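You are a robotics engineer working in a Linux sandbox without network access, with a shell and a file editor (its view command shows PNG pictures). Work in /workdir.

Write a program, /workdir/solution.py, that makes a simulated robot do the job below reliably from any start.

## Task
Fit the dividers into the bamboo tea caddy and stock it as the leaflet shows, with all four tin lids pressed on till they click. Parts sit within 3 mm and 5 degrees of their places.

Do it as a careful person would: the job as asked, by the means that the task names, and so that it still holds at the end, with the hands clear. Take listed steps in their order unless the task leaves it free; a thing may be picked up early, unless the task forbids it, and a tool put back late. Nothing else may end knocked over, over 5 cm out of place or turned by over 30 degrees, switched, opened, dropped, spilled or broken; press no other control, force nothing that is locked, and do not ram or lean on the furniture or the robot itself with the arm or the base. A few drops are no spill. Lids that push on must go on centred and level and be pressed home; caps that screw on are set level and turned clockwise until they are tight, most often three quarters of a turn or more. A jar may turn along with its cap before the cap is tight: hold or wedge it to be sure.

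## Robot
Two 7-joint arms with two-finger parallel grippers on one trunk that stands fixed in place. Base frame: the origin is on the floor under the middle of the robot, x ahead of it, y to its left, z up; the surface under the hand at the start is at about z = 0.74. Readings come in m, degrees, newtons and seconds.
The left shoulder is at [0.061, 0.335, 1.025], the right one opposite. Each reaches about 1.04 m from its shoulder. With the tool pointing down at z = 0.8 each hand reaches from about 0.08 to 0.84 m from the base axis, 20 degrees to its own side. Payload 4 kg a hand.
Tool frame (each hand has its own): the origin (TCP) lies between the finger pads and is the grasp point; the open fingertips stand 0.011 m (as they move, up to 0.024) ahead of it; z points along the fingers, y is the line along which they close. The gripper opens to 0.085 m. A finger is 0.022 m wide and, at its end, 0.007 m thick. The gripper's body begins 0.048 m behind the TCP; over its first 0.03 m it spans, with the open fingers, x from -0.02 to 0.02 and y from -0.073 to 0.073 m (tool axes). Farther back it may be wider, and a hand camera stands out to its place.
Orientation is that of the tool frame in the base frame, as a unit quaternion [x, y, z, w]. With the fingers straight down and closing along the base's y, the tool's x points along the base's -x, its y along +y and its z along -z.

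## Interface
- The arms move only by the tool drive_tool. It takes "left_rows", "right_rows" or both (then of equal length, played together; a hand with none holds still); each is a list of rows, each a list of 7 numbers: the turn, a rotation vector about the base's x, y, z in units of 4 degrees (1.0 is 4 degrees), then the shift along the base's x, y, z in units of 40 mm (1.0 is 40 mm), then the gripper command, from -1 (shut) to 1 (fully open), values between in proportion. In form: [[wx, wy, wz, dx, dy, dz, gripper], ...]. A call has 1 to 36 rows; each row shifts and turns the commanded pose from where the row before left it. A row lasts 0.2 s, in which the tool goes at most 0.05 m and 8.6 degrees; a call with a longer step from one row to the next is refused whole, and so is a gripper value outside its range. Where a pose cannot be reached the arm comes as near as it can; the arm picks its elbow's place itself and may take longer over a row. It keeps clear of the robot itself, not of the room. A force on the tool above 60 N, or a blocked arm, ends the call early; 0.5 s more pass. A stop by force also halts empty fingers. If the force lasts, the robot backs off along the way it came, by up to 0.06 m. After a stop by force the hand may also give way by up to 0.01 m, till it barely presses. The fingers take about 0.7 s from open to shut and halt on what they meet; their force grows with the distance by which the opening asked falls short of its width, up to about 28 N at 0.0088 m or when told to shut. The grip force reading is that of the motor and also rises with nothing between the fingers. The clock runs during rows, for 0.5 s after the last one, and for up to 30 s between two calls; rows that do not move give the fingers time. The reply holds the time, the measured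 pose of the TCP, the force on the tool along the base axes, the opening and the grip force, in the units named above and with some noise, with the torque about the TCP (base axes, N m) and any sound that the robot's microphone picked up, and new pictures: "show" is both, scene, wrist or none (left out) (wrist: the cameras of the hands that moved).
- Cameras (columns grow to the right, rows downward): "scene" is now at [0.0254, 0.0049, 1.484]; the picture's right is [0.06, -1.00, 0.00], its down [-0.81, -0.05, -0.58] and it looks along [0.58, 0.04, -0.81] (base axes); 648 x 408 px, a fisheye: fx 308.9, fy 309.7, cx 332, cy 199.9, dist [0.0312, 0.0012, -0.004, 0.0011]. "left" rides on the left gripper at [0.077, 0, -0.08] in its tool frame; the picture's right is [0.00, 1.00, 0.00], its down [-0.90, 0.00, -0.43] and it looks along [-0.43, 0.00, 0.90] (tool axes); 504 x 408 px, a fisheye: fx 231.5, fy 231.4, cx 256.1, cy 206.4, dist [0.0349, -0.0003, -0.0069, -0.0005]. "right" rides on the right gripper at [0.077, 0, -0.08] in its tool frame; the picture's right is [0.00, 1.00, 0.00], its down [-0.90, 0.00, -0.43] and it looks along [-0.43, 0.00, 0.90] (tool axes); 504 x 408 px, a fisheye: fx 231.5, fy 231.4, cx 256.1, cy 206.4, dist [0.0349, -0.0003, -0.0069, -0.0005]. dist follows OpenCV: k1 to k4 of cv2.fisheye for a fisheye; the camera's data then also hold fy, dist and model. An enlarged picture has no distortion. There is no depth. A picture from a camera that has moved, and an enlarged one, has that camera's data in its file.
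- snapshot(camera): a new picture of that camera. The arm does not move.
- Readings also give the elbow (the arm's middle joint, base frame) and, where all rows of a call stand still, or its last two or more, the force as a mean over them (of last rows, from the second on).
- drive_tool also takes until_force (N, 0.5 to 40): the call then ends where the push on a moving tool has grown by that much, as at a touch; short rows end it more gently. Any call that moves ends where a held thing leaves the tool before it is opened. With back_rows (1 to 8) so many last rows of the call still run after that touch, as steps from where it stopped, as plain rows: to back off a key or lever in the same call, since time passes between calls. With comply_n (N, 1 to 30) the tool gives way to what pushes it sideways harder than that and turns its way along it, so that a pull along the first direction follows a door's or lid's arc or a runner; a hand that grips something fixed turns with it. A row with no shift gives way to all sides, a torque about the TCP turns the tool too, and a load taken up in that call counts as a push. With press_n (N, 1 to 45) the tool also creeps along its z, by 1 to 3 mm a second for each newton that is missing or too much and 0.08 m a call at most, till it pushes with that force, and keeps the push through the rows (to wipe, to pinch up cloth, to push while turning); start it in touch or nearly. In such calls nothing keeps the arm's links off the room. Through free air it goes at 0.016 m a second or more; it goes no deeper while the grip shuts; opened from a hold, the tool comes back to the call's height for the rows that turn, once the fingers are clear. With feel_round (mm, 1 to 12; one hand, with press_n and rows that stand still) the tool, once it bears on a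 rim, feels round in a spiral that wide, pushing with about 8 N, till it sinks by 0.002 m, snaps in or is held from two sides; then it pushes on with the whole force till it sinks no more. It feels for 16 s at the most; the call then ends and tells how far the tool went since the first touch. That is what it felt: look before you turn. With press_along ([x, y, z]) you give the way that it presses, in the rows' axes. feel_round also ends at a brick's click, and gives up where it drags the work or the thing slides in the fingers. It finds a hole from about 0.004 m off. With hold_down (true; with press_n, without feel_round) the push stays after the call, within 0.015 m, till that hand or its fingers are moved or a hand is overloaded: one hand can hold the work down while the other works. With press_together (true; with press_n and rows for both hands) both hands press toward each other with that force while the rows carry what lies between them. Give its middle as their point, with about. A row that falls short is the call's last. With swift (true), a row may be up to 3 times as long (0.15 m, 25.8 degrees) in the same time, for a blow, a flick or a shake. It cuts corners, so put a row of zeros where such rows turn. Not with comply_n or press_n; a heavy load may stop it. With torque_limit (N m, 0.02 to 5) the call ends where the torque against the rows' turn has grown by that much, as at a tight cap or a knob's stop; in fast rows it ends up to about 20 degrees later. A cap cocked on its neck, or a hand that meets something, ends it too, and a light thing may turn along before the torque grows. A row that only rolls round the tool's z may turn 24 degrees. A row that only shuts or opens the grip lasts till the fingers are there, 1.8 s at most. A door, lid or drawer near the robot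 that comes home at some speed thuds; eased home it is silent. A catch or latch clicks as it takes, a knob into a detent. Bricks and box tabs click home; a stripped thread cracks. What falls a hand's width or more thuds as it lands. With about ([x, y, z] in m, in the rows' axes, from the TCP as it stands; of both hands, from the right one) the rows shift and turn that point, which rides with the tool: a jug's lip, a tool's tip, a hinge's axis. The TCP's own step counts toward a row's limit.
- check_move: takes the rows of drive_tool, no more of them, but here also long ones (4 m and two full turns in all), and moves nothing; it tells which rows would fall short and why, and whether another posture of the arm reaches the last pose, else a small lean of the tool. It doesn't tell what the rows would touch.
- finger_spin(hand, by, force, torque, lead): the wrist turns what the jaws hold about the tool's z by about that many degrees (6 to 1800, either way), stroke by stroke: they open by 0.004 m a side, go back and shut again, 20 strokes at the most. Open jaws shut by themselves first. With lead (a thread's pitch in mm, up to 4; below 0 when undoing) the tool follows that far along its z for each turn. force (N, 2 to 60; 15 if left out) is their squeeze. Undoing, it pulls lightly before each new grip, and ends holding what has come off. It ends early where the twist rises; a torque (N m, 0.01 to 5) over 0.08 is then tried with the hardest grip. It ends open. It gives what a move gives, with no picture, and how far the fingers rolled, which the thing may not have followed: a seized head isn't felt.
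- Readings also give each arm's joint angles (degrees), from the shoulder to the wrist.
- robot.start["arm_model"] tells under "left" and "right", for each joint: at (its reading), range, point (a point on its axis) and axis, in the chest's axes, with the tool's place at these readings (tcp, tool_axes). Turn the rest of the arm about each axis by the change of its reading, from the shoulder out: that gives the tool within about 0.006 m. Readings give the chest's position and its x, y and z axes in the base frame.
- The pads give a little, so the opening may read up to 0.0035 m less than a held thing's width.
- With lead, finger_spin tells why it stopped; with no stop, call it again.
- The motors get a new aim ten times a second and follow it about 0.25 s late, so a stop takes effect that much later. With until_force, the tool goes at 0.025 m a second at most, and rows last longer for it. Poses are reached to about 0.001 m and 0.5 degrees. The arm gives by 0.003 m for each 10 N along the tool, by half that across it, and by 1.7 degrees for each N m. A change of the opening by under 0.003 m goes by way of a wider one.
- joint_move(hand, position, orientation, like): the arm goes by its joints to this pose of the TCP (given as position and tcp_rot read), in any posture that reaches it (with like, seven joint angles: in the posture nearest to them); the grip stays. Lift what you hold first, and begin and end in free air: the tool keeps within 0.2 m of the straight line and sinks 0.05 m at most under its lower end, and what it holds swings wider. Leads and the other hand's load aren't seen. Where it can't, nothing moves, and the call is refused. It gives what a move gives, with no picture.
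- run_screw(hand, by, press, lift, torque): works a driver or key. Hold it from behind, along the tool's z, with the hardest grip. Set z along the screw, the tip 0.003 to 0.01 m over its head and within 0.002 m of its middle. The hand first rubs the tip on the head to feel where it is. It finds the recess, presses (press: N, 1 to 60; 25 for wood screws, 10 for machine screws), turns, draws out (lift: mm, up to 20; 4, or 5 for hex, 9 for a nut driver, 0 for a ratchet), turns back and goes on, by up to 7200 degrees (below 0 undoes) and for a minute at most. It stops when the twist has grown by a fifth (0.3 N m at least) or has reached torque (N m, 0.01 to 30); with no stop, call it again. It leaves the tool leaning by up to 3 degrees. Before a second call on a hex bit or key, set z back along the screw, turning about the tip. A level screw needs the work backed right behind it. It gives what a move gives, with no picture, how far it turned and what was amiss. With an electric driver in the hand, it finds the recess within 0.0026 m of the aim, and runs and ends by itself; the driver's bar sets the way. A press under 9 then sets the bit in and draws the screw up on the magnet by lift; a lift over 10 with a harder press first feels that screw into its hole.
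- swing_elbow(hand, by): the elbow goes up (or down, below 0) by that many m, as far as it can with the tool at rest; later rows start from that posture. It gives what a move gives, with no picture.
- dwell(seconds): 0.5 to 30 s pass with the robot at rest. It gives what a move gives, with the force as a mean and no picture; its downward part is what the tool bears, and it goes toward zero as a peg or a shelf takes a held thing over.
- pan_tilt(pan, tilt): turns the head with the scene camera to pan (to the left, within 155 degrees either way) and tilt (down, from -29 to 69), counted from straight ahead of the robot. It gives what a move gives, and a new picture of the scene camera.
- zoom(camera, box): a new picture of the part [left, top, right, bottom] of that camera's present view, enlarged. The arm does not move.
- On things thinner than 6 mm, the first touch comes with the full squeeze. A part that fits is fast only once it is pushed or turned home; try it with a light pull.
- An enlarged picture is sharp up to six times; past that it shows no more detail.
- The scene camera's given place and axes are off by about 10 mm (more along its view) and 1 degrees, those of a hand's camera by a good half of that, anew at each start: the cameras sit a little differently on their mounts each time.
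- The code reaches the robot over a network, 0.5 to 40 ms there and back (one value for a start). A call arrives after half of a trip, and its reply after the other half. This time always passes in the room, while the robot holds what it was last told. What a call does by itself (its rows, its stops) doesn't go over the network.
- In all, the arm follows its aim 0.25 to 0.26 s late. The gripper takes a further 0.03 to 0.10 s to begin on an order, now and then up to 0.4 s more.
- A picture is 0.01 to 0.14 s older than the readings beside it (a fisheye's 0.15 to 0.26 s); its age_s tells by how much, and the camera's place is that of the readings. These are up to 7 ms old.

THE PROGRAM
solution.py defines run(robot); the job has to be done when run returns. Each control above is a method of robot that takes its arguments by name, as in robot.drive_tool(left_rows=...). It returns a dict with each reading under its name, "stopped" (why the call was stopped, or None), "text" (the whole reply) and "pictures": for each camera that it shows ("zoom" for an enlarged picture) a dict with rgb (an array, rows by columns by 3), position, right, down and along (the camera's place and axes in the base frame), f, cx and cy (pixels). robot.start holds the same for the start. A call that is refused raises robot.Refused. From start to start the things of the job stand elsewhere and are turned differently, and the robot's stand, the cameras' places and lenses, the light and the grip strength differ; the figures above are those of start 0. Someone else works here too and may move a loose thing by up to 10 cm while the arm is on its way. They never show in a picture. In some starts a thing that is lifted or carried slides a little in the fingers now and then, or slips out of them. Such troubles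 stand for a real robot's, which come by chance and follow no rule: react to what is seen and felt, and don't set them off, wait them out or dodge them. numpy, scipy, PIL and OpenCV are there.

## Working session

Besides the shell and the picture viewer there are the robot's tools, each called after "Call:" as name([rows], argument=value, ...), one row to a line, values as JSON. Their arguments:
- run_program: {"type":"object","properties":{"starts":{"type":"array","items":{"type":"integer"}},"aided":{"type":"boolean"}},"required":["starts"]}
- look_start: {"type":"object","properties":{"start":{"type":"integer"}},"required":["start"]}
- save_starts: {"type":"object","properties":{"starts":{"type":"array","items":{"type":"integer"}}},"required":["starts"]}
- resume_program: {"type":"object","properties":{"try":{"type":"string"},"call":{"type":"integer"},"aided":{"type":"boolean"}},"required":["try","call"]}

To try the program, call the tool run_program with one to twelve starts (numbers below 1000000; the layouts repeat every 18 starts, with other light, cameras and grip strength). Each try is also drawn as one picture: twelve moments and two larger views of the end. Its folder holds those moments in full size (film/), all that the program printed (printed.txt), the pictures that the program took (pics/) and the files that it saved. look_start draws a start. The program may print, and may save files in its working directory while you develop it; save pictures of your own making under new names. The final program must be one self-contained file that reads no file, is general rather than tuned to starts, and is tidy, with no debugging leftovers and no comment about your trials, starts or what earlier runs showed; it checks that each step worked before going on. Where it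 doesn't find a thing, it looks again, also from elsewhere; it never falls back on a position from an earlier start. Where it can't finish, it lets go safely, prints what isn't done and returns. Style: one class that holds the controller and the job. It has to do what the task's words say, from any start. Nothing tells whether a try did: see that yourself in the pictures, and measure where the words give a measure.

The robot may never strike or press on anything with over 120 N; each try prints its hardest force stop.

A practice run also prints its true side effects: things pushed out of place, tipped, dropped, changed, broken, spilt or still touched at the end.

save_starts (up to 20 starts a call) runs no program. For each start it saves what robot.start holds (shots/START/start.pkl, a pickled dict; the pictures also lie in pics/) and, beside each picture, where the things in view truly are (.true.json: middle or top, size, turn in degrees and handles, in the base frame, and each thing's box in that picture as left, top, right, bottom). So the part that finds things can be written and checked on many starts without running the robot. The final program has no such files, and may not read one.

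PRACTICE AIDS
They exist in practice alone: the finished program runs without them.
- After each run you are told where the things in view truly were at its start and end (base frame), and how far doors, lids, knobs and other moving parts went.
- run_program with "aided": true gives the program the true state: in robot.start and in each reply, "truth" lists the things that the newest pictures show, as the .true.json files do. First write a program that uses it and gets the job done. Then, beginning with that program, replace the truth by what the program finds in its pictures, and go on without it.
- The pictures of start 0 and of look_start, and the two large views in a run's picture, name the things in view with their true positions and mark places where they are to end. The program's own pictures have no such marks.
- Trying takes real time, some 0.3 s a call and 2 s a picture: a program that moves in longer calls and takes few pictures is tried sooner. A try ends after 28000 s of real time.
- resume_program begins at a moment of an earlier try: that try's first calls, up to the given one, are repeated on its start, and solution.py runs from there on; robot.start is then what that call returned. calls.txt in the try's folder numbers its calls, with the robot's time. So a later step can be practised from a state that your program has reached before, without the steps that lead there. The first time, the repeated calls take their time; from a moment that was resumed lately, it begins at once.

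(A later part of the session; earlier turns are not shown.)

View /workdir/tmp/sheet0.png

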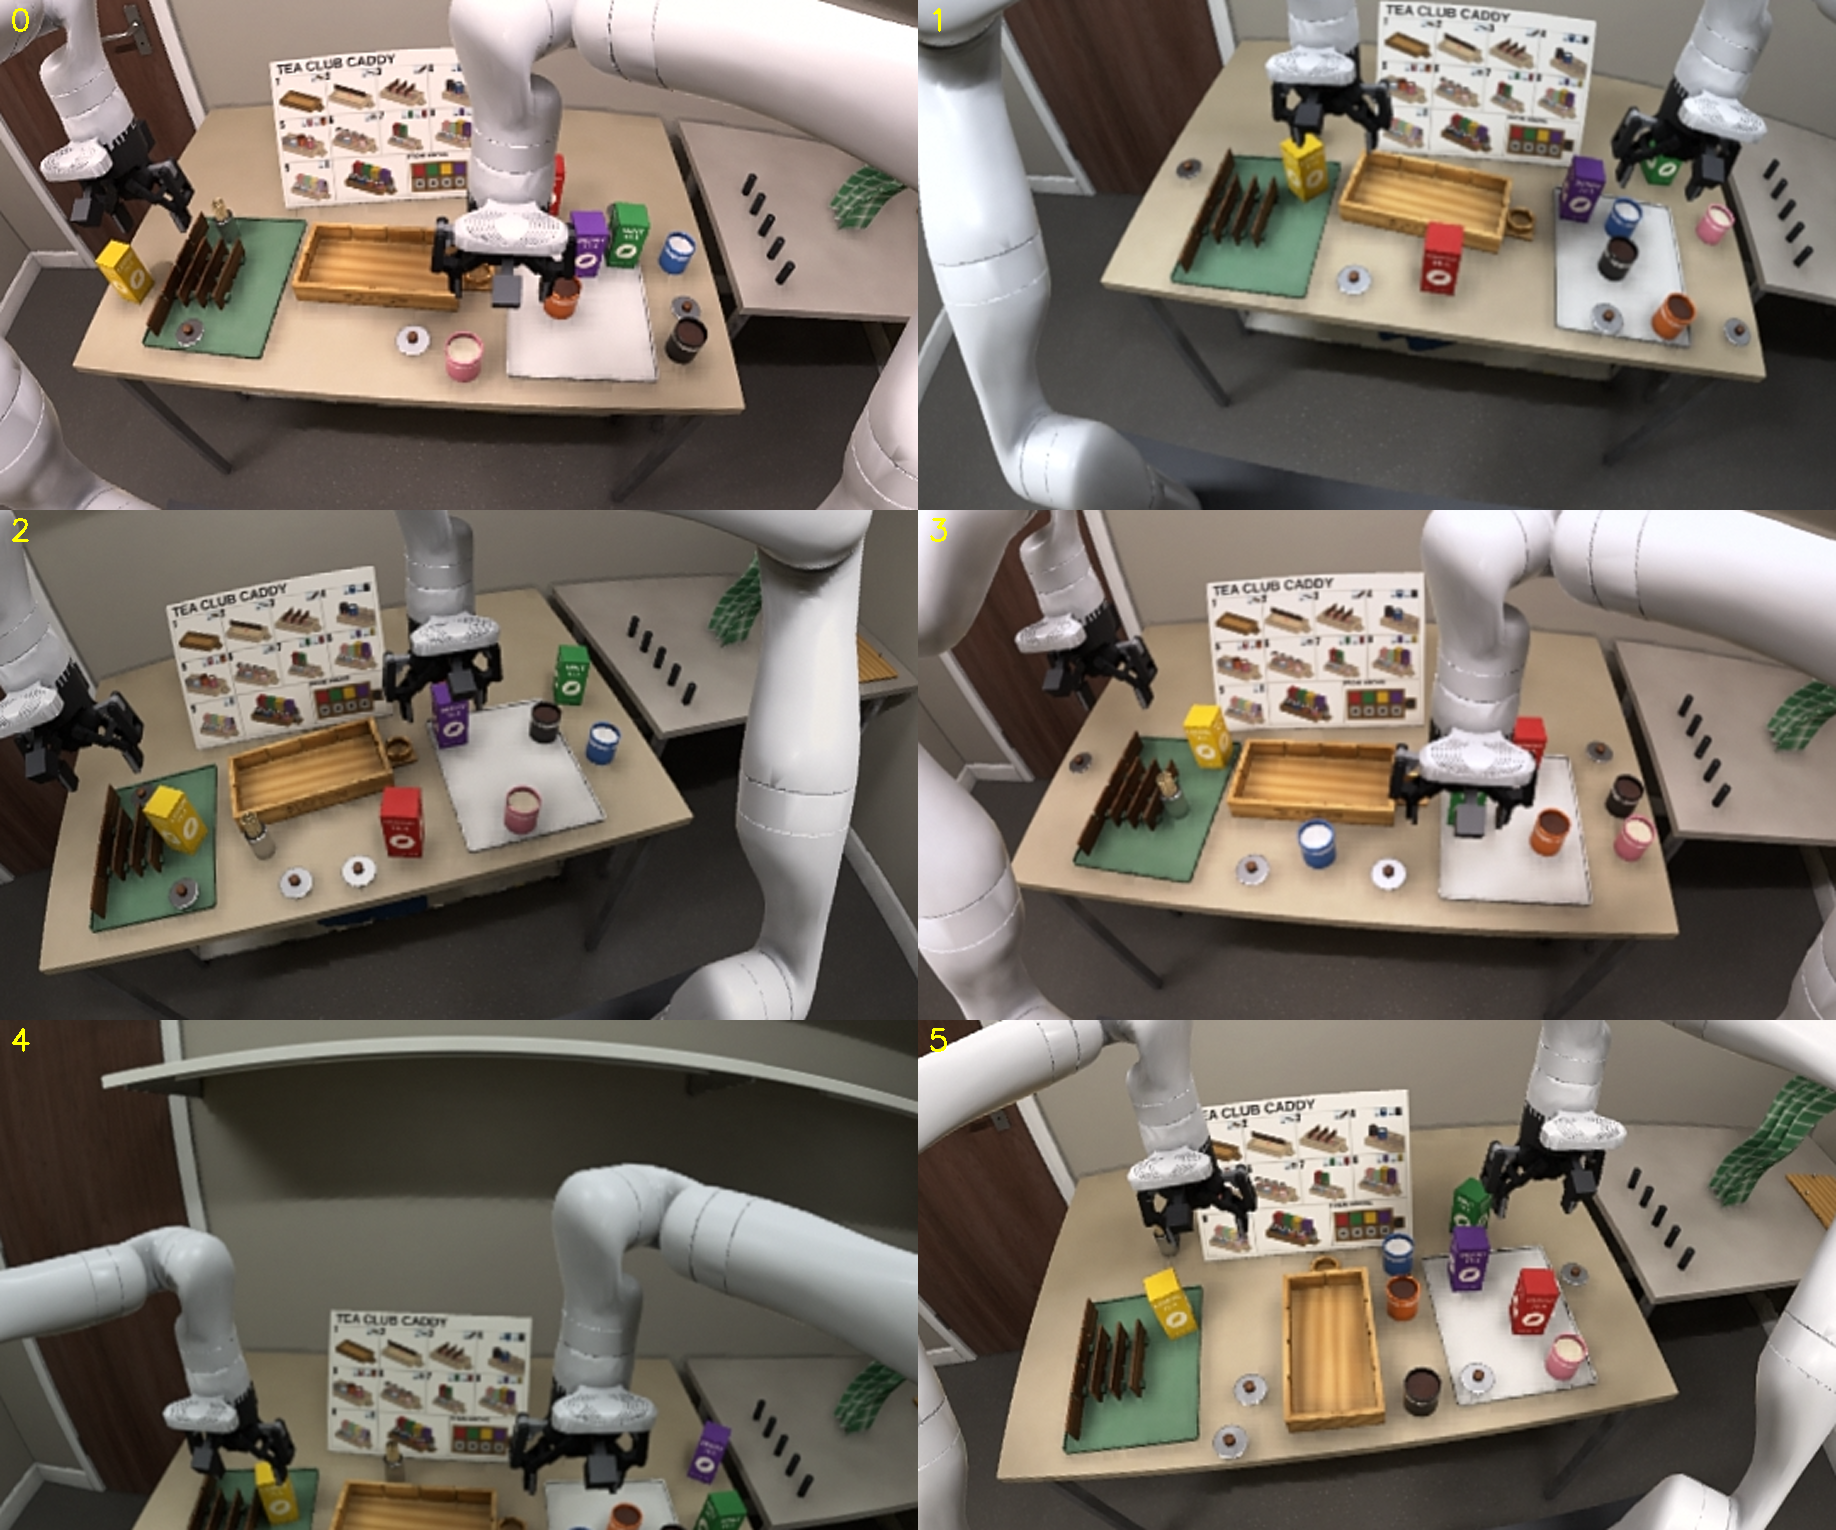

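View /workdir/tmp/sheet1.png

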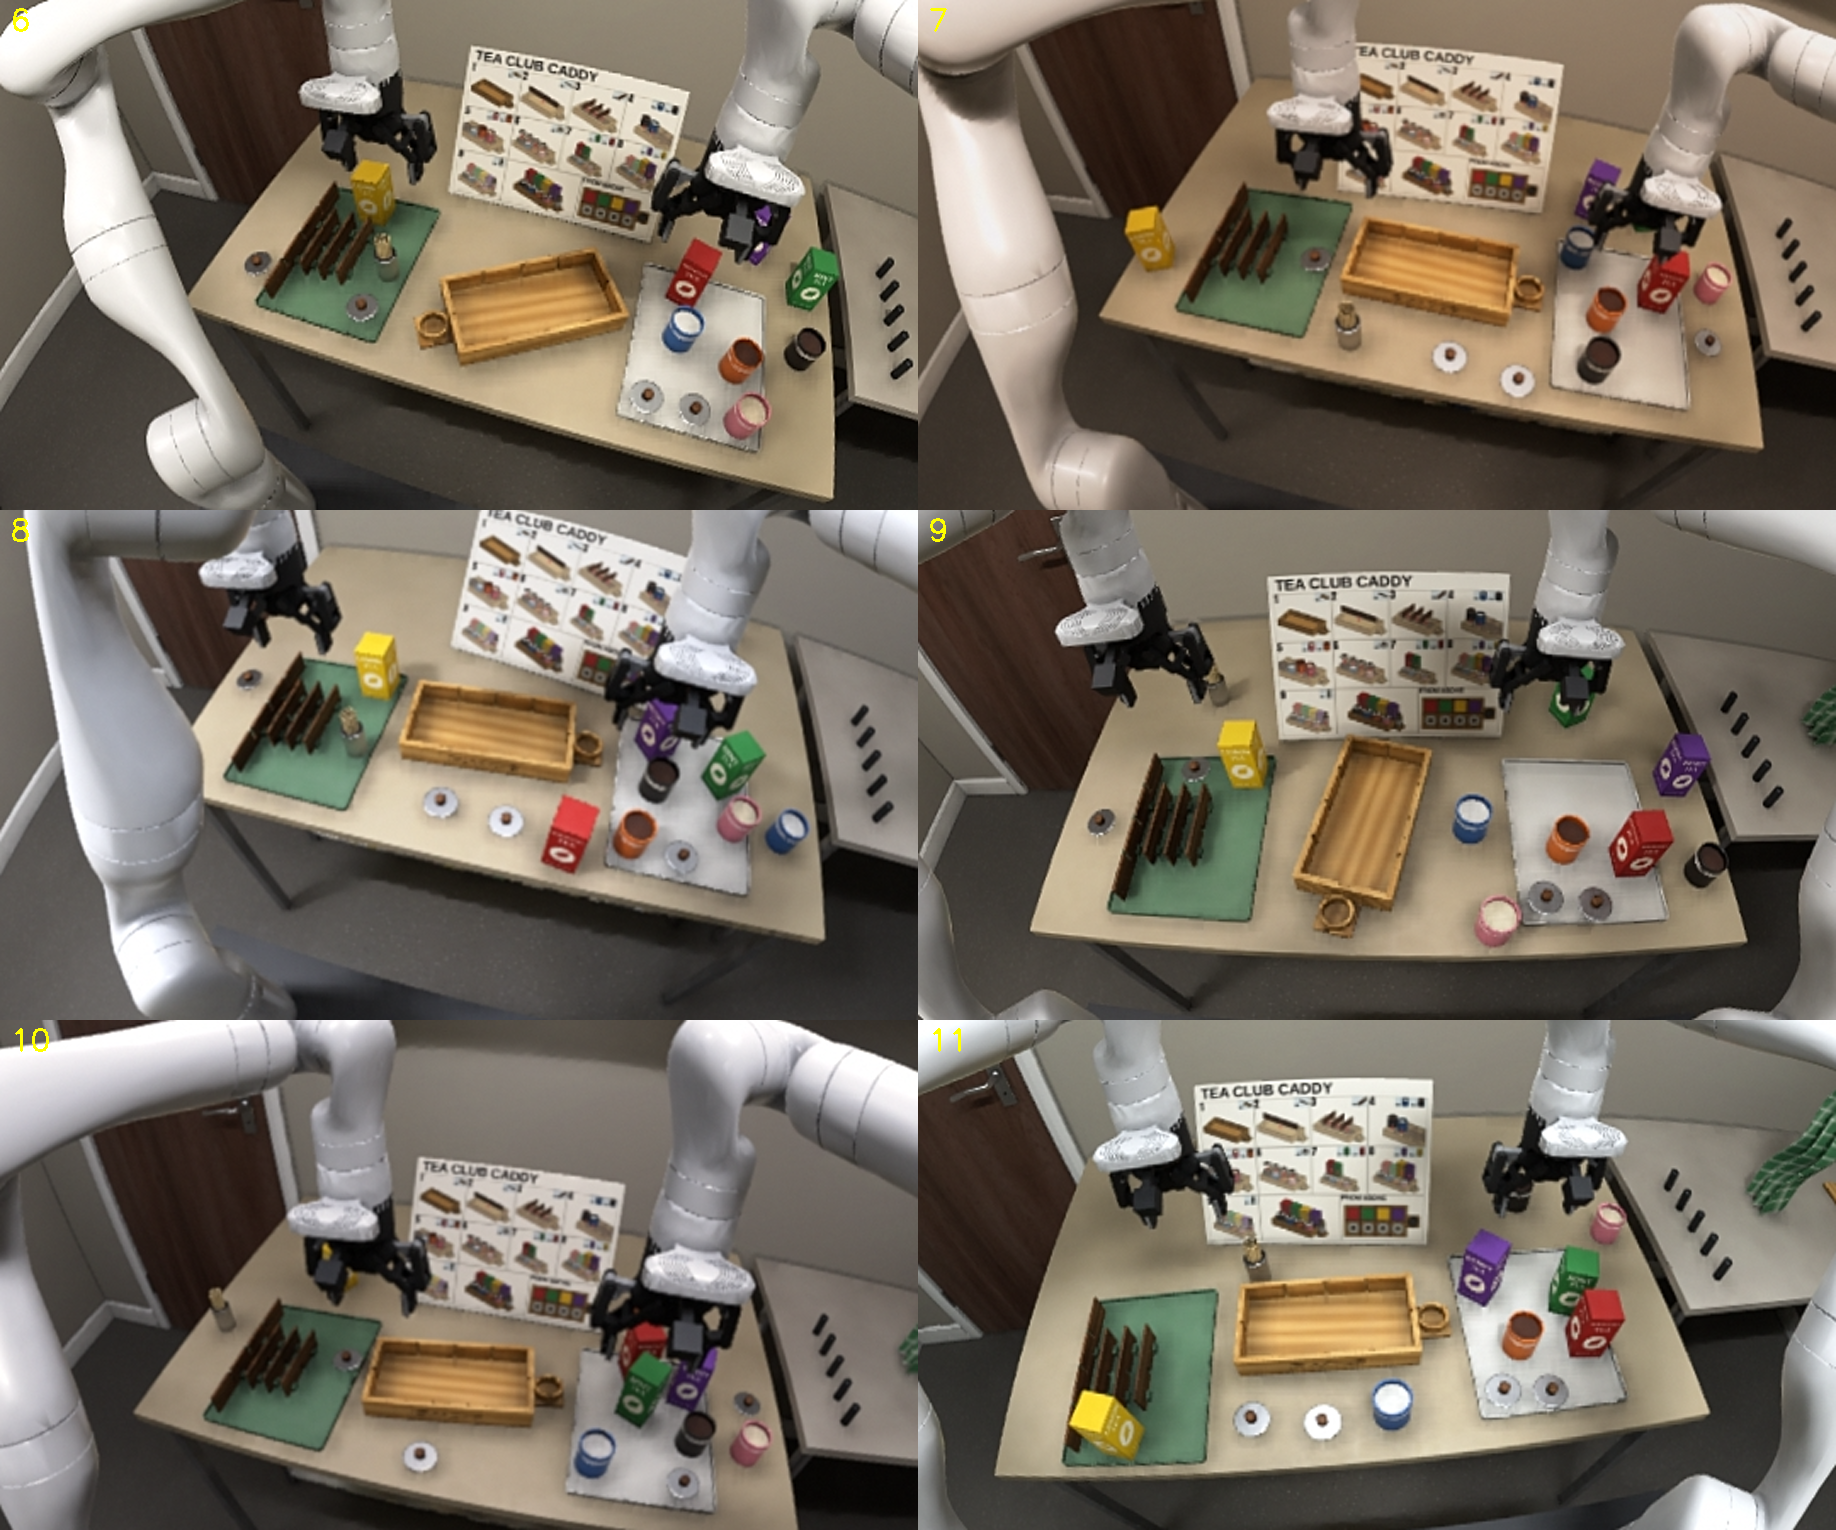

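View /workdir/tmp/sheet2.png

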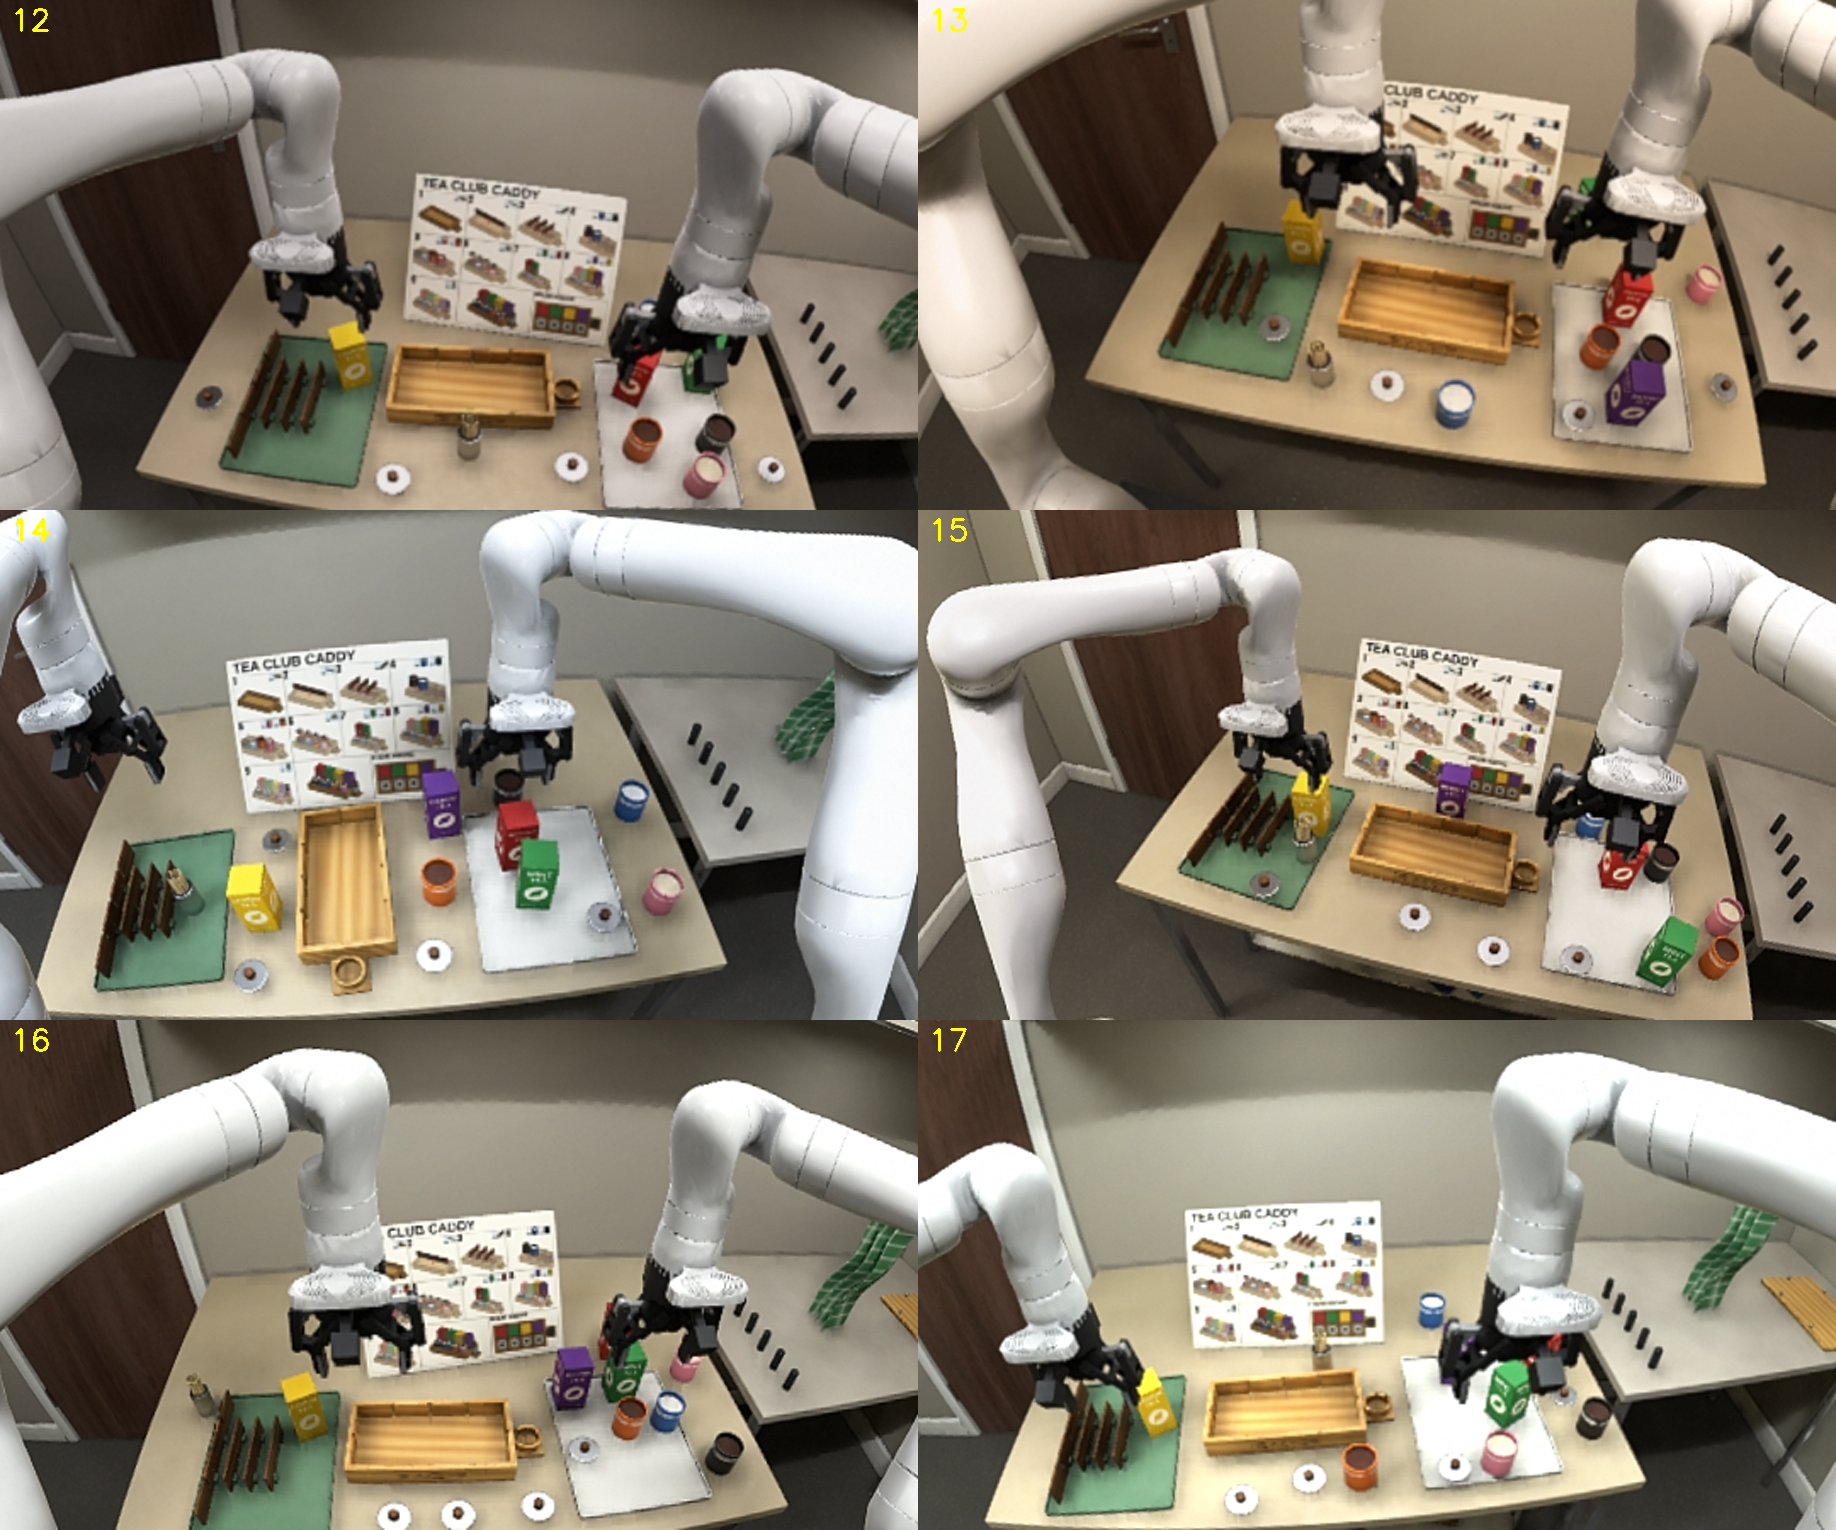

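```bash
cd /workdir; cat > truth.py <<'E'
import json,sys
def truth(s):
    T=[]
    for c in ('scene','left','right'):
        for t in json.load(open(f'shots/{s}/pics/000_{c}.true.json'))['things']:
            if not any(u['name']==t['name'] and u['centre']==t['centre'] for u in T): T.append(t)
    return sorted(T,key=lambda t:t['name'])
if __name__=='__main__':
    for s in range(18):
        print(s,' | '.join(f"{''.join(w[:3] for w in t['name'].split()[:2])} {t['centre'][0]:.3f},{t['centre'][1]:.3f},{t['foot_top_z'][0]:.3f} {t['yaw']:.0f}" for t in truth(s)))
    print({(t['name'],tuple(t['size'])) for s in range(18) for t in truth(s)})
E
python3 truth.py
cat > solution.py <<'E'
import numpy as np
from PIL import Image
def run(robot):
    s=robot.start
    print(s.get('truth'))
    def go(hand,p):
        r=robot.joint_move(hand=hand,position=p,orientation=[0,1,0,0]); return r
    go('right',[0.35,-0.5,1.1])
    r=go('left',[0.3,0.6,1.1])
    print(r['text'])
    r=robot.pan_tilt(pan=10,tilt=45)
    P=r['pictures']['scene']
    def proj(X):
        d=np.array(X)-P['position']; v=np.array([d@P['right'],d@P['down'],d@P['along']])
        th=np.arctan2(np.hypot(v[0],v[1]),v[2]); k=P['dist']
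        td=th*(1+k[0]*th**2+k[1]*th**4+k[2]*th**6+k[3]*th**8); n=np.hypot(v[0],v[1])
        return P['cx']+P['f']*td*v[0]/n, P['cy']+P['fy']*td*v[1]/n
    def z(X,w):
        u,v=proj(X)
        r=robot.zoom(camera='scene',box=[int(u-w),int(v-w*0.63),int(u+w),int(v+w*0.63)])
        print(r['text'], {k:(v if k!='rgb' else v.shape) for k,v in r['pictures']['zoom'].items()})
    z([0.9,0.15,0.88],80)
    for dy in (0.1,-0.1):
        for dz in (0.06,-0.06):
            z([0.9,0.15+dy,0.88+dz],45)
    z([0.618,0.154,0.76],75)
    z([0.58,0.52,0.76],60)
    z([0.43,0.07,0.76],45)
    z([0.6,-0.25,0.76],90)
E
```

```text
0 bamtea 0.618,0.154,0.740 -91 | blacof 0.479,-0.345,0.740 -95 | blusug 0.674,-0.366,0.740 121 | gretea 0.680,-0.257,0.744 -90 | londiv 0.585,0.583,0.744 -2 | oracoc 0.557,-0.135,0.744 39 | pinwhi 0.432,0.024,0.740 -126 | purtea 0.652,-0.177,0.744 -85 | redtea 0.810,-0.117,0.740 1 | shodiv 0.584,0.545,0.744 -92 | shodiv 0.583,0.507,0.744 -92 | shodiv 0.582,0.469,0.744 -92 | stipot 0.694,0.512,0.744 -76 | tinlid 0.797,-0.276,0.740 -25 | tinlid 0.563,-0.370,0.740 -179 | yeltea 0.552,0.683,0.740 -14
1 bamtea 0.677,0.020,0.740 -96 | blacof 0.593,-0.298,0.744 158 | blusug 0.688,-0.318,0.744 -165 | gretea 0.870,-0.429,0.740 -79 | londiv 0.597,0.448,0.744 1 | oracoc 0.491,-0.392,0.744 -79 | pinwhi 0.727,-0.527,0.740 160 | purtea 0.720,-0.230,0.744 -90 | redtea 0.518,0.009,0.740 0 | shodiv 0.598,0.410,0.744 -89 | shodiv 0.599,0.372,0.744 -89 | shodiv 0.600,0.334,0.744 -89 | stipot 0.812,0.316,0.740 -87 | tinlid 0.499,-0.544,0.740 18 | tinlid 0.484,-0.279,0.744 103 | yeltea 0.686,0.277,0.744 -130
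2 bamtea 0.698,0.031,0.740 -86 | blacof 0.681,-0.396,0.744 -90 | blusug 0.605,-0.485,0.740 -152 | gretea 0.778,-0.491,0.740 73 | londiv 0.631,0.472,0.744 -1 | oracoc 0.848,-0.253,0.740 -82 | pinwhi 0.496,-0.282,0.744 117 | purtea 0.723,-0.219,0.744 -90 | redtea 0.509,-0.085,0.740 -108 | shodiv 0.630,0.434,0.744 -91 | shodiv 0.630,0.396,0.744 -91 | shodiv 0.630,0.358,0.744 -91 | stipot 0.560,0.156,0.740 14 | tinlid 0.474,0.002,0.740 -108 | tinlid 0.478,0.108,0.740 12 | yeltea 0.619,0.301,0.744 148
3 bamtea 0.627,0.152,0.740 -90 | blacof 0.624,-0.381,0.740 60 | blusug 0.485,0.154,0.740 -45 | gretea 0.579,-0.089,0.744 75 | londiv 0.578,0.581,0.744 -3 | oracoc 0.532,-0.226,0.744 92 | pinwhi 0.532,-0.382,0.740 -173 | purtea 0.909,-0.124,0.740 -172 | redtea 0.691,-0.189,0.744 94 | shodiv 0.576,0.543,0.744 -93 | shodiv 0.574,0.505,0.744 -93 | shodiv 0.573,0.467,0.744 -93 | stipot 0.553,0.429,0.744 164 | tinlid 0.756,-0.364,0.740 42 | tinlid 0.454,0.037,0.740 -168 | yeltea 0.687,0.395,0.744 -93
4 bamtea 0.647,0.073,0.740 -92 | blacof 0.577,-0.349,0.744 -91 | blusug 0.579,-0.183,0.744 -91 | gretea 0.603,-0.445,0.740 2 | londiv 0.601,0.517,0.744 7 | oracoc 0.631,-0.274,0.744 -79 | pinwhi 0.499,-0.070,0.740 2 | purtea 0.788,-0.491,0.740 -123 | redtea 0.939,-0.294,0.740 70 | shodiv 0.606,0.480,0.744 -83 | shodiv 0.611,0.442,0.744 -83 | shodiv 0.616,0.404,0.744 -83 | stipot 0.776,0.155,0.740 -125 | tinlid 0.501,-0.464,0.740 -82 | tinlid 0.485,-0.218,0.744 25 | yeltea 0.666,0.359,0.744 -159
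5 bamtea 0.531,-0.005,0.740 -2 | blacof 0.385,-0.137,0.740 -16 | blusug 0.676,-0.148,0.740 -6 | gretea 0.749,-0.306,0.740 -139 | londiv 0.518,0.451,0.744 1 | oracoc 0.573,-0.139,0.740 76 | pinwhi 0.409,-0.388,0.744 40 | purtea 0.621,-0.266,0.744 85 | redtea 0.509,-0.354,0.744 -9 | shodiv 0.519,0.413,0.744 -89 | shodiv 0.520,0.375,0.744 -89 | shodiv 0.521,0.337,0.744 -89 | stipot 0.797,0.312,0.740 -165 | tinlid 0.604,-0.489,0.740 72 | tinlid 0.408,-0.237,0.744 -90 | yeltea 0.599,0.269,0.744 -160
6 bamtea 0.501,0.108,0.740 123 | blacof 0.572,-0.416,0.740 -101 | blusug 0.536,-0.176,0.744 -82 | gretea 0.719,-0.426,0.740 -89 | londiv 0.525,0.538,0.744 0 | oracoc 0.506,-0.285,0.744 164 | pinwhi 0.408,-0.303,0.744 -90 | purtea 0.804,-0.321,0.740 149 | redtea 0.637,-0.177,0.744 -107 | shodiv 0.525,0.500,0.744 -90 | shodiv 0.525,0.462,0.744 -90 | shodiv 0.525,0.424,0.744 -90 | stipot 0.507,0.350,0.744 -124 | tinlid 0.408,-0.220,0.744 -90 | tinlid 0.408,-0.137,0.744 -90 | yeltea 0.641,0.435,0.744 -180
7 bamtea 0.593,0.052,0.740 -91 | blacof 0.461,-0.216,0.744 -94 | blusug 0.695,-0.178,0.744 86 | gretea 0.842,-0.333,0.740 19 | londiv 0.575,0.488,0.744 0 | oracoc 0.564,-0.230,0.744 -23 | pinwhi 0.682,-0.460,0.740 -1 | purtea 0.838,-0.215,0.740 -110 | redtea 0.635,-0.333,0.744 -4 | shodiv 0.575,0.450,0.744 -90 | shodiv 0.575,0.412,0.744 -90 | shodiv 0.575,0.374,0.744 -90 | stipot 0.430,0.188,0.740 -174 | tinlid 0.560,-0.446,0.740 17 | tinlid 0.414,-0.092,0.740 97 | yeltea 0.522,0.603,0.740 -157
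8 bamtea 0.622,0.108,0.740 -86 | blacof 0.579,-0.164,0.744 -122 | blusug 0.541,-0.409,0.740 -55 | gretea 0.627,-0.291,0.744 35 | londiv 0.570,0.550,0.744 -1 | oracoc 0.463,-0.130,0.744 0 | pinwhi 0.538,-0.311,0.744 -3 | purtea 0.676,-0.160,0.744 -145 | redtea 0.422,-0.027,0.740 171 | shodiv 0.570,0.512,0.744 -91 | shodiv 0.569,0.474,0.744 -91 | shodiv 0.568,0.436,0.744 -91 | stipot 0.530,0.357,0.744 -37 | tinlid 0.458,-0.220,0.744 -90 | tinlid 0.454,0.072,0.740 -75 | yeltea 0.685,0.367,0.744 -91
9 bamtea 0.470,0.048,0.740 167 | blacof 0.400,-0.529,0.740 40 | blusug 0.487,-0.127,0.740 -17 | gretea 0.760,-0.349,0.740 -62 | londiv 0.475,0.438,0.744 0 | oracoc 0.447,-0.279,0.744 -86 | pinwhi 0.311,-0.152,0.740 -53 | purtea 0.591,-0.526,0.740 179 | redtea 0.423,-0.392,0.744 92 | shodiv 0.475,0.400,0.744 -90 | shodiv 0.475,0.362,0.744 -90 | shodiv 0.475,0.324,0.744 -90 | stipot 0.794,0.359,0.740 -85 | tinlid 0.346,-0.318,0.744 -177 | tinlid 0.358,-0.237,0.744 -90 | yeltea 0.593,0.257,0.744 -90
10 bamtea 0.641,0.152,0.740 -82 | blacof 0.595,-0.253,0.744 -90 | blusug 0.526,-0.081,0.744 -83 | gretea 0.651,-0.153,0.744 60 | londiv 0.609,0.580,0.744 0 | oracoc 0.909,-0.165,0.740 165 | pinwhi 0.595,-0.360,0.740 65 | purtea 0.702,-0.245,0.744 -14 | redtea 0.746,-0.152,0.744 -165 | shodiv 0.609,0.542,0.744 -90 | shodiv 0.609,0.504,0.744 -90 | shodiv 0.609,0.466,0.744 -90 | stipot 0.684,0.690,0.740 -11 | tinlid 0.511,-0.237,0.744 -24 | tinlid 0.706,-0.378,0.740 -179 | yeltea 0.869,0.494,0.740 -24
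11 bamtea 0.502,-0.001,0.740 -91 | blacof 0.769,-0.360,0.740 77 | blusug 0.343,-0.061,0.740 -46 | gretea 0.515,-0.387,0.744 161 | londiv 0.446,0.446,0.744 0 | oracoc 0.437,-0.281,0.744 -113 | pinwhi 0.674,-0.527,0.740 -47 | purtea 0.557,-0.238,0.744 50 | redtea 0.430,-0.396,0.744 -7 | shodiv 0.446,0.408,0.744 -90 | shodiv 0.445,0.370,0.744 -90 | shodiv 0.445,0.332,0.744 -90 | stipot 0.625,0.145,0.740 83 | tinlid 0.347,-0.313,0.744 102 | tinlid 0.358,-0.237,0.744 -90 | yeltea 0.326,0.363,0.744 -105
12 bamtea 0.637,0.009,0.740 -87 | blacof 0.545,-0.403,0.744 -90 | blusug 0.841,-0.324,0.740 88 | gretea 0.695,-0.407,0.744 -5 | londiv 0.568,0.431,0.744 1 | oracoc 0.531,-0.263,0.744 115 | pinwhi 0.463,-0.366,0.744 -48 | purtea 0.828,-0.474,0.740 16 | redtea 0.660,-0.262,0.744 -119 | shodiv 0.569,0.394,0.744 -89 | shodiv 0.570,0.356,0.744 -89 | shodiv 0.571,0.318,0.744 -89 | stipot 0.509,0.031,0.740 166 | tinlid 0.494,-0.521,0.740 -76 | tinlid 0.490,-0.143,0.740 -14 | yeltea 0.643,0.260,0.744 120
13 bamtea 0.568,0.004,0.740 -92 | blacof 0.523,-0.365,0.744 -139 | blusug 0.386,-0.031,0.740 69 | gretea 0.863,-0.274,0.740 21 | londiv 0.553,0.463,0.744 0 | oracoc 0.529,-0.270,0.744 21 | pinwhi 0.721,-0.517,0.740 147 | purtea 0.430,-0.315,0.744 91 | redtea 0.630,-0.320,0.744 -90 | shodiv 0.553,0.425,0.744 -90 | shodiv 0.553,0.387,0.744 -90 | shodiv 0.553,0.349,0.744 -90 | stipot 0.412,0.186,0.740 -93 | tinlid 0.500,-0.531,0.740 31 | tinlid 0.408,-0.237,0.744 -90 | yeltea 0.671,0.282,0.744 -90
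14 bamtea 0.525,0.119,0.740 -176 | blacof 0.720,-0.189,0.740 -35 | blusug 0.666,-0.422,0.740 -3 | gretea 0.498,-0.195,0.744 -100 | londiv 0.521,0.557,0.744 5 | oracoc 0.522,-0.040,0.740 56 | pinwhi 0.456,-0.412,0.740 -165 | purtea 0.670,-0.057,0.740 -84 | redtea 0.581,-0.177,0.744 -176 | shodiv 0.524,0.519,0.744 -85 | shodiv 0.527,0.481,0.744 -85 | shodiv 0.531,0.443,0.744 -85 | stipot 0.525,0.397,0.744 120 | tinlid 0.436,-0.304,0.744 179 | tinlid 0.403,-0.022,0.740 73 | yeltea 0.498,0.259,0.740 1
15 bamtea 0.660,0.060,0.740 -90 | blacof 0.741,-0.356,0.744 26 | blusug 0.820,-0.209,0.740 140 | gretea 0.515,-0.342,0.744 163 | londiv 0.639,0.519,0.744 -3 | oracoc 0.545,-0.465,0.740 94 | pinwhi 0.638,-0.488,0.740 -100 | purtea 0.783,0.082,0.740 88 | redtea 0.704,-0.262,0.744 -173 | shodiv 0.637,0.481,0.744 -93 | shodiv 0.635,0.443,0.744 -93 | shodiv 0.633,0.405,0.744 -93 | stipot 0.591,0.323,0.744 144 | tinlid 0.500,-0.195,0.744 173 | tinlid 0.487,-0.051,0.740 132 | yeltea 0.673,0.338,0.744 -87
16 bamtea 0.590,-0.038,0.740 -93 | blacof 0.488,-0.541,0.740 8 | blusug 0.598,-0.462,0.744 90 | gretea 0.688,-0.392,0.744 -180 | londiv 0.575,0.388,0.744 0 | oracoc 0.592,-0.379,0.744 66 | pinwhi 0.726,-0.557,0.740 -160 | purtea 0.680,-0.283,0.744 -90 | redtea 0.807,-0.416,0.740 166 | shodiv 0.575,0.350,0.744 -90 | shodiv 0.575,0.312,0.744 -90 | shodiv 0.575,0.274,0.744 -90 | stipot 0.701,0.444,0.740 15 | tinlid 0.551,-0.284,0.744 -165 | tinlid 0.448,-0.180,0.740 97 | yeltea 0.648,0.217,0.744 -157
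17 bamtea 0.699,0.062,0.740 -88 | blacof 0.605,-0.483,0.740 -164 | blusug 0.956,-0.231,0.740 -154 | gretea 0.663,-0.323,0.744 28 | londiv 0.649,0.518,0.744 4 | oracoc 0.553,-0.040,0.740 -132 | pinwhi 0.552,-0.278,0.744 10 | purtea 0.777,-0.246,0.744 81 | redtea 0.777,-0.435,0.740 -62 | shodiv 0.652,0.480,0.744 -86 | shodiv 0.655,0.442,0.744 -86 | shodiv 0.658,0.404,0.744 -86 | stipot 0.824,0.017,0.740 -97 | tinlid 0.551,-0.202,0.744 -90 | tinlid 0.693,-0.457,0.740 90 | yeltea 0.698,0.340,0.744 121
{('stirrer pot', (0.04, 0.04, 0.098)), ('blue sugar tin', (0.057, 0.057, 0.062)), ('long divider', (0.278, 0.005, 0.044)), ('green tea packet', (0.056, 0.056, 0.115)), ('bamboo tea caddy', (0.348, 0.153, 0.044)), ('pink whitener tin', (0.057, 0.057, 0.062)), ('orange cocoa tin', (0.057, 0.057, 0.062)), ('red tea packet', (0.056, 0.056, 0.115)), ('tin lid', (0.057, 0.057, 0.023)), ('short divider', (0.005, 0.14, 0.044)), ('yellow tea packet', (0.056, 0.056, 0.115)), ('black coffee tin', (0.057, 0.057, 0.062)), ('purple tea packet', (0.056, 0.056, 0.115))}
```

Call:
run_program(starts=[0], aided=true)

```text
start 0: the program ran to its end; ended at 8 s after 12 calls; force stops 0; side effects: none; picture: runs/002_start0/film.png
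truly, at the start (base frame, m): bamboo tea caddy middle [0.618, 0.154, 0.762], turned -91.0 degrees; long divider middle [0.585, 0.583, 0.766], turned -2.0 degrees; short divider middle [0.584, 0.545, 0.766], turned -92.0 degrees; short divider middle [0.583, 0.507, 0.766], turned -92.0 degrees; short divider middle [0.582, 0.469, 0.766], turned -92.0 degrees; black coffee tin middle [0.479, -0.345, 0.771], turned -95.0 degrees; blue sugar tin middle [0.674, -0.366, 0.771], turned 121.0 degrees; orange cocoa tin middle [0.557, -0.135, 0.775], turned 39.0 degrees; pink whitener tin middle [0.432, 0.024, 0.771], turned -126.0 degrees; red tea packet middle [0.81, -0.117, 0.797], turned 1.0 degrees; green tea packet middle [0.68, -0.257, 0.801], turned -90.0 degrees; yellow tea packet middle [0.552, 0.683, 0.797], turned -14.0 degrees; purple tea packet middle [0.652, -0.177, 0.801], turned -85.0 degrees; stirrer pot middle [0.694, 0.512, 0.793], turned -76.0 degrees; tin lid middle [0.797, -0.276, 0.752], turned -25.0 degrees; tin lid middle [0.563, -0.37, 0.752], turned -179.0 degrees
truly, at the end (base frame, m): bamboo tea caddy middle [0.618, 0.154, 0.762], turned -91.0 degrees; long divider middle [0.585, 0.583, 0.766], turned -2.0 degrees; short divider middle [0.584, 0.545, 0.766], turned -92.0 degrees; short divider middle [0.583, 0.507, 0.766], turned -92.0 degrees; short divider middle [0.582, 0.469, 0.766], turned -92.0 degrees; black coffee tin middle [0.479, -0.345, 0.771], turned -95.0 degrees; blue sugar tin middle [0.674, -0.366, 0.771], turned 121.0 degrees; orange cocoa tin middle [0.557, -0.135, 0.775], turned 39.0 degrees; pink whitener tin middle [0.432, 0.024, 0.771], turned -126.0 degrees; red tea packet middle [0.81, -0.117, 0.797], turned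 1.0 degrees; green tea packet middle [0.68, -0.257, 0.801], turned -90.0 degrees; yellow tea packet middle [0.552, 0.683, 0.797], turned -14.0 degrees; purple tea packet middle [0.652, -0.177, 0.801], turned -85.0 degrees; stirrer pot middle [0.694, 0.512, 0.793], turned -76.0 degrees; tin lid middle [0.797, -0.276, 0.752], turned -25.0 degrees; tin lid middle [0.563, -0.37, 0.752], turned -179.0 degrees
]), 'f': 1181.1, 'cx': 307.0, 'cy': 543.3, 'age_s': 0.229, 'rgb': (648, 648, 3)}
6.88 times; it has an f, cx and cy of its own {'position': array([0.0344, 0.0158, 1.4979]), 'right': array([ 0.1724, -0.985 ,  0.    ]), 'down': array([-0.6981, -0.1222, -0.7055]), 'along': array([ 0.6949,  0.1216, -0.7088]), 'f': 2126.7, 'cx': 505.3, 'cy': 832.2, 'age_s': 0.246, 'rgb': (648, 648, 3)}
7.01 times; it has an f, cx and cy of its own {'position': array([0.0344, 0.0158, 1.4979]), 'right': array([ 0.1724, -0.985 ,  0.    ]), 'down': array([-0.6981, -0.1222, -0.7055]), 'along': array([ 0.6949,  0.1216, -0.7087]), 'f': 2164.8, 'cx': 491.2, 'cy': 635.3, 'age_s': 0.22, 'rgb': (648, 648, 3)}
6.86 times; it has an f, cx and cy of its own {'position': array([0.0344, 0.0158, 1.4979]), 'right': array([ 0.1724, -0.985 ,  0.    ]), 'down': array([-0.6981, -0.1222, -0.7055]), 'along': array([ 0.6949,  0.1216, -0.7087]), 'f': 2120.4, 'cx': 70.9, 'cy': 791.8, 'age_s': 0.213, 'rgb': (648, 648, 3)}
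6.98 times; it has an f, cx and cy of its own {'position': array([0.0344, 0.0158, 1.4979]), 'right': array([ 0.1724, -0.985 ,  0.    ]), 'down': array([-0.6981, -0.1222, -0.7055]), 'along': array([ 0.6949,  0.1216, -0.7087]), 'f': 2155.1, 'cx': 92.2, 'cy': 591.5, 'age_s': 0.23, 'rgb': (648, 648, 3)}
4.16 times; it has an f, cx and cy of its own {'position': array([0.0344, 0.0158, 1.4979]), 'right': array([ 0.1724, -0.985 ,  0.    ]), 'down': array([-0.6981, -0.1222, -0.7055]), 'along': array([ 0.6949,  0.1216, -0.7087]), 'f': 1283.5, 'cx': 377.8, 'cy': 188.5, 'age_s': 0.213, 'rgb': (648, 648, 3)}
4.50 times; it has an f, cx and cy of its own {'position': array([0.0344, 0.0158, 1.4979]), 'right': array([ 0.1724, -0.985 ,  0.    ]), 'down': array([-0.6981, -0.1222, -0.7055]), 'along': array([ 0.6949,  0.1216, -0.7087]), 'f': 1389.3, 'cx': 935.2, 'cy': 205.6, 'age_s': 0.23, 'rgb': (648, 648, 3)}
6.83 times; it has an f, cx and cy of its own {'position': array([0.0344, 0.0158, 1.4979]), 'right': array([ 0.1724, -0.985 ,  0.    ]), 'down': array([-0.6981, -0.1222, -0.7055]), 'along': array([ 0.6949,  0.1216, -0.7087]), 'f': 2111.2, 'cx': 287.5, 'cy': -303.9, 'age_s': 0.237, 'rgb': (648, 648, 3)}
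2.87 times; it has an f, cx and cy of its own {'position': array([0.0344, 0.0158, 1.4979]), 'right': array([ 0.1724, -0.985 ,  0.    ]), 'down': array([-0.6981, -0.1222, -0.7055]), 'along': array([ 0.6949,  0.1216, -0.7087]), 'f': 887.6, 'cx': -80.7, 'cy': 141.4, 'age_s': 0.221, 'rgb': (648, 648, 3)}
```

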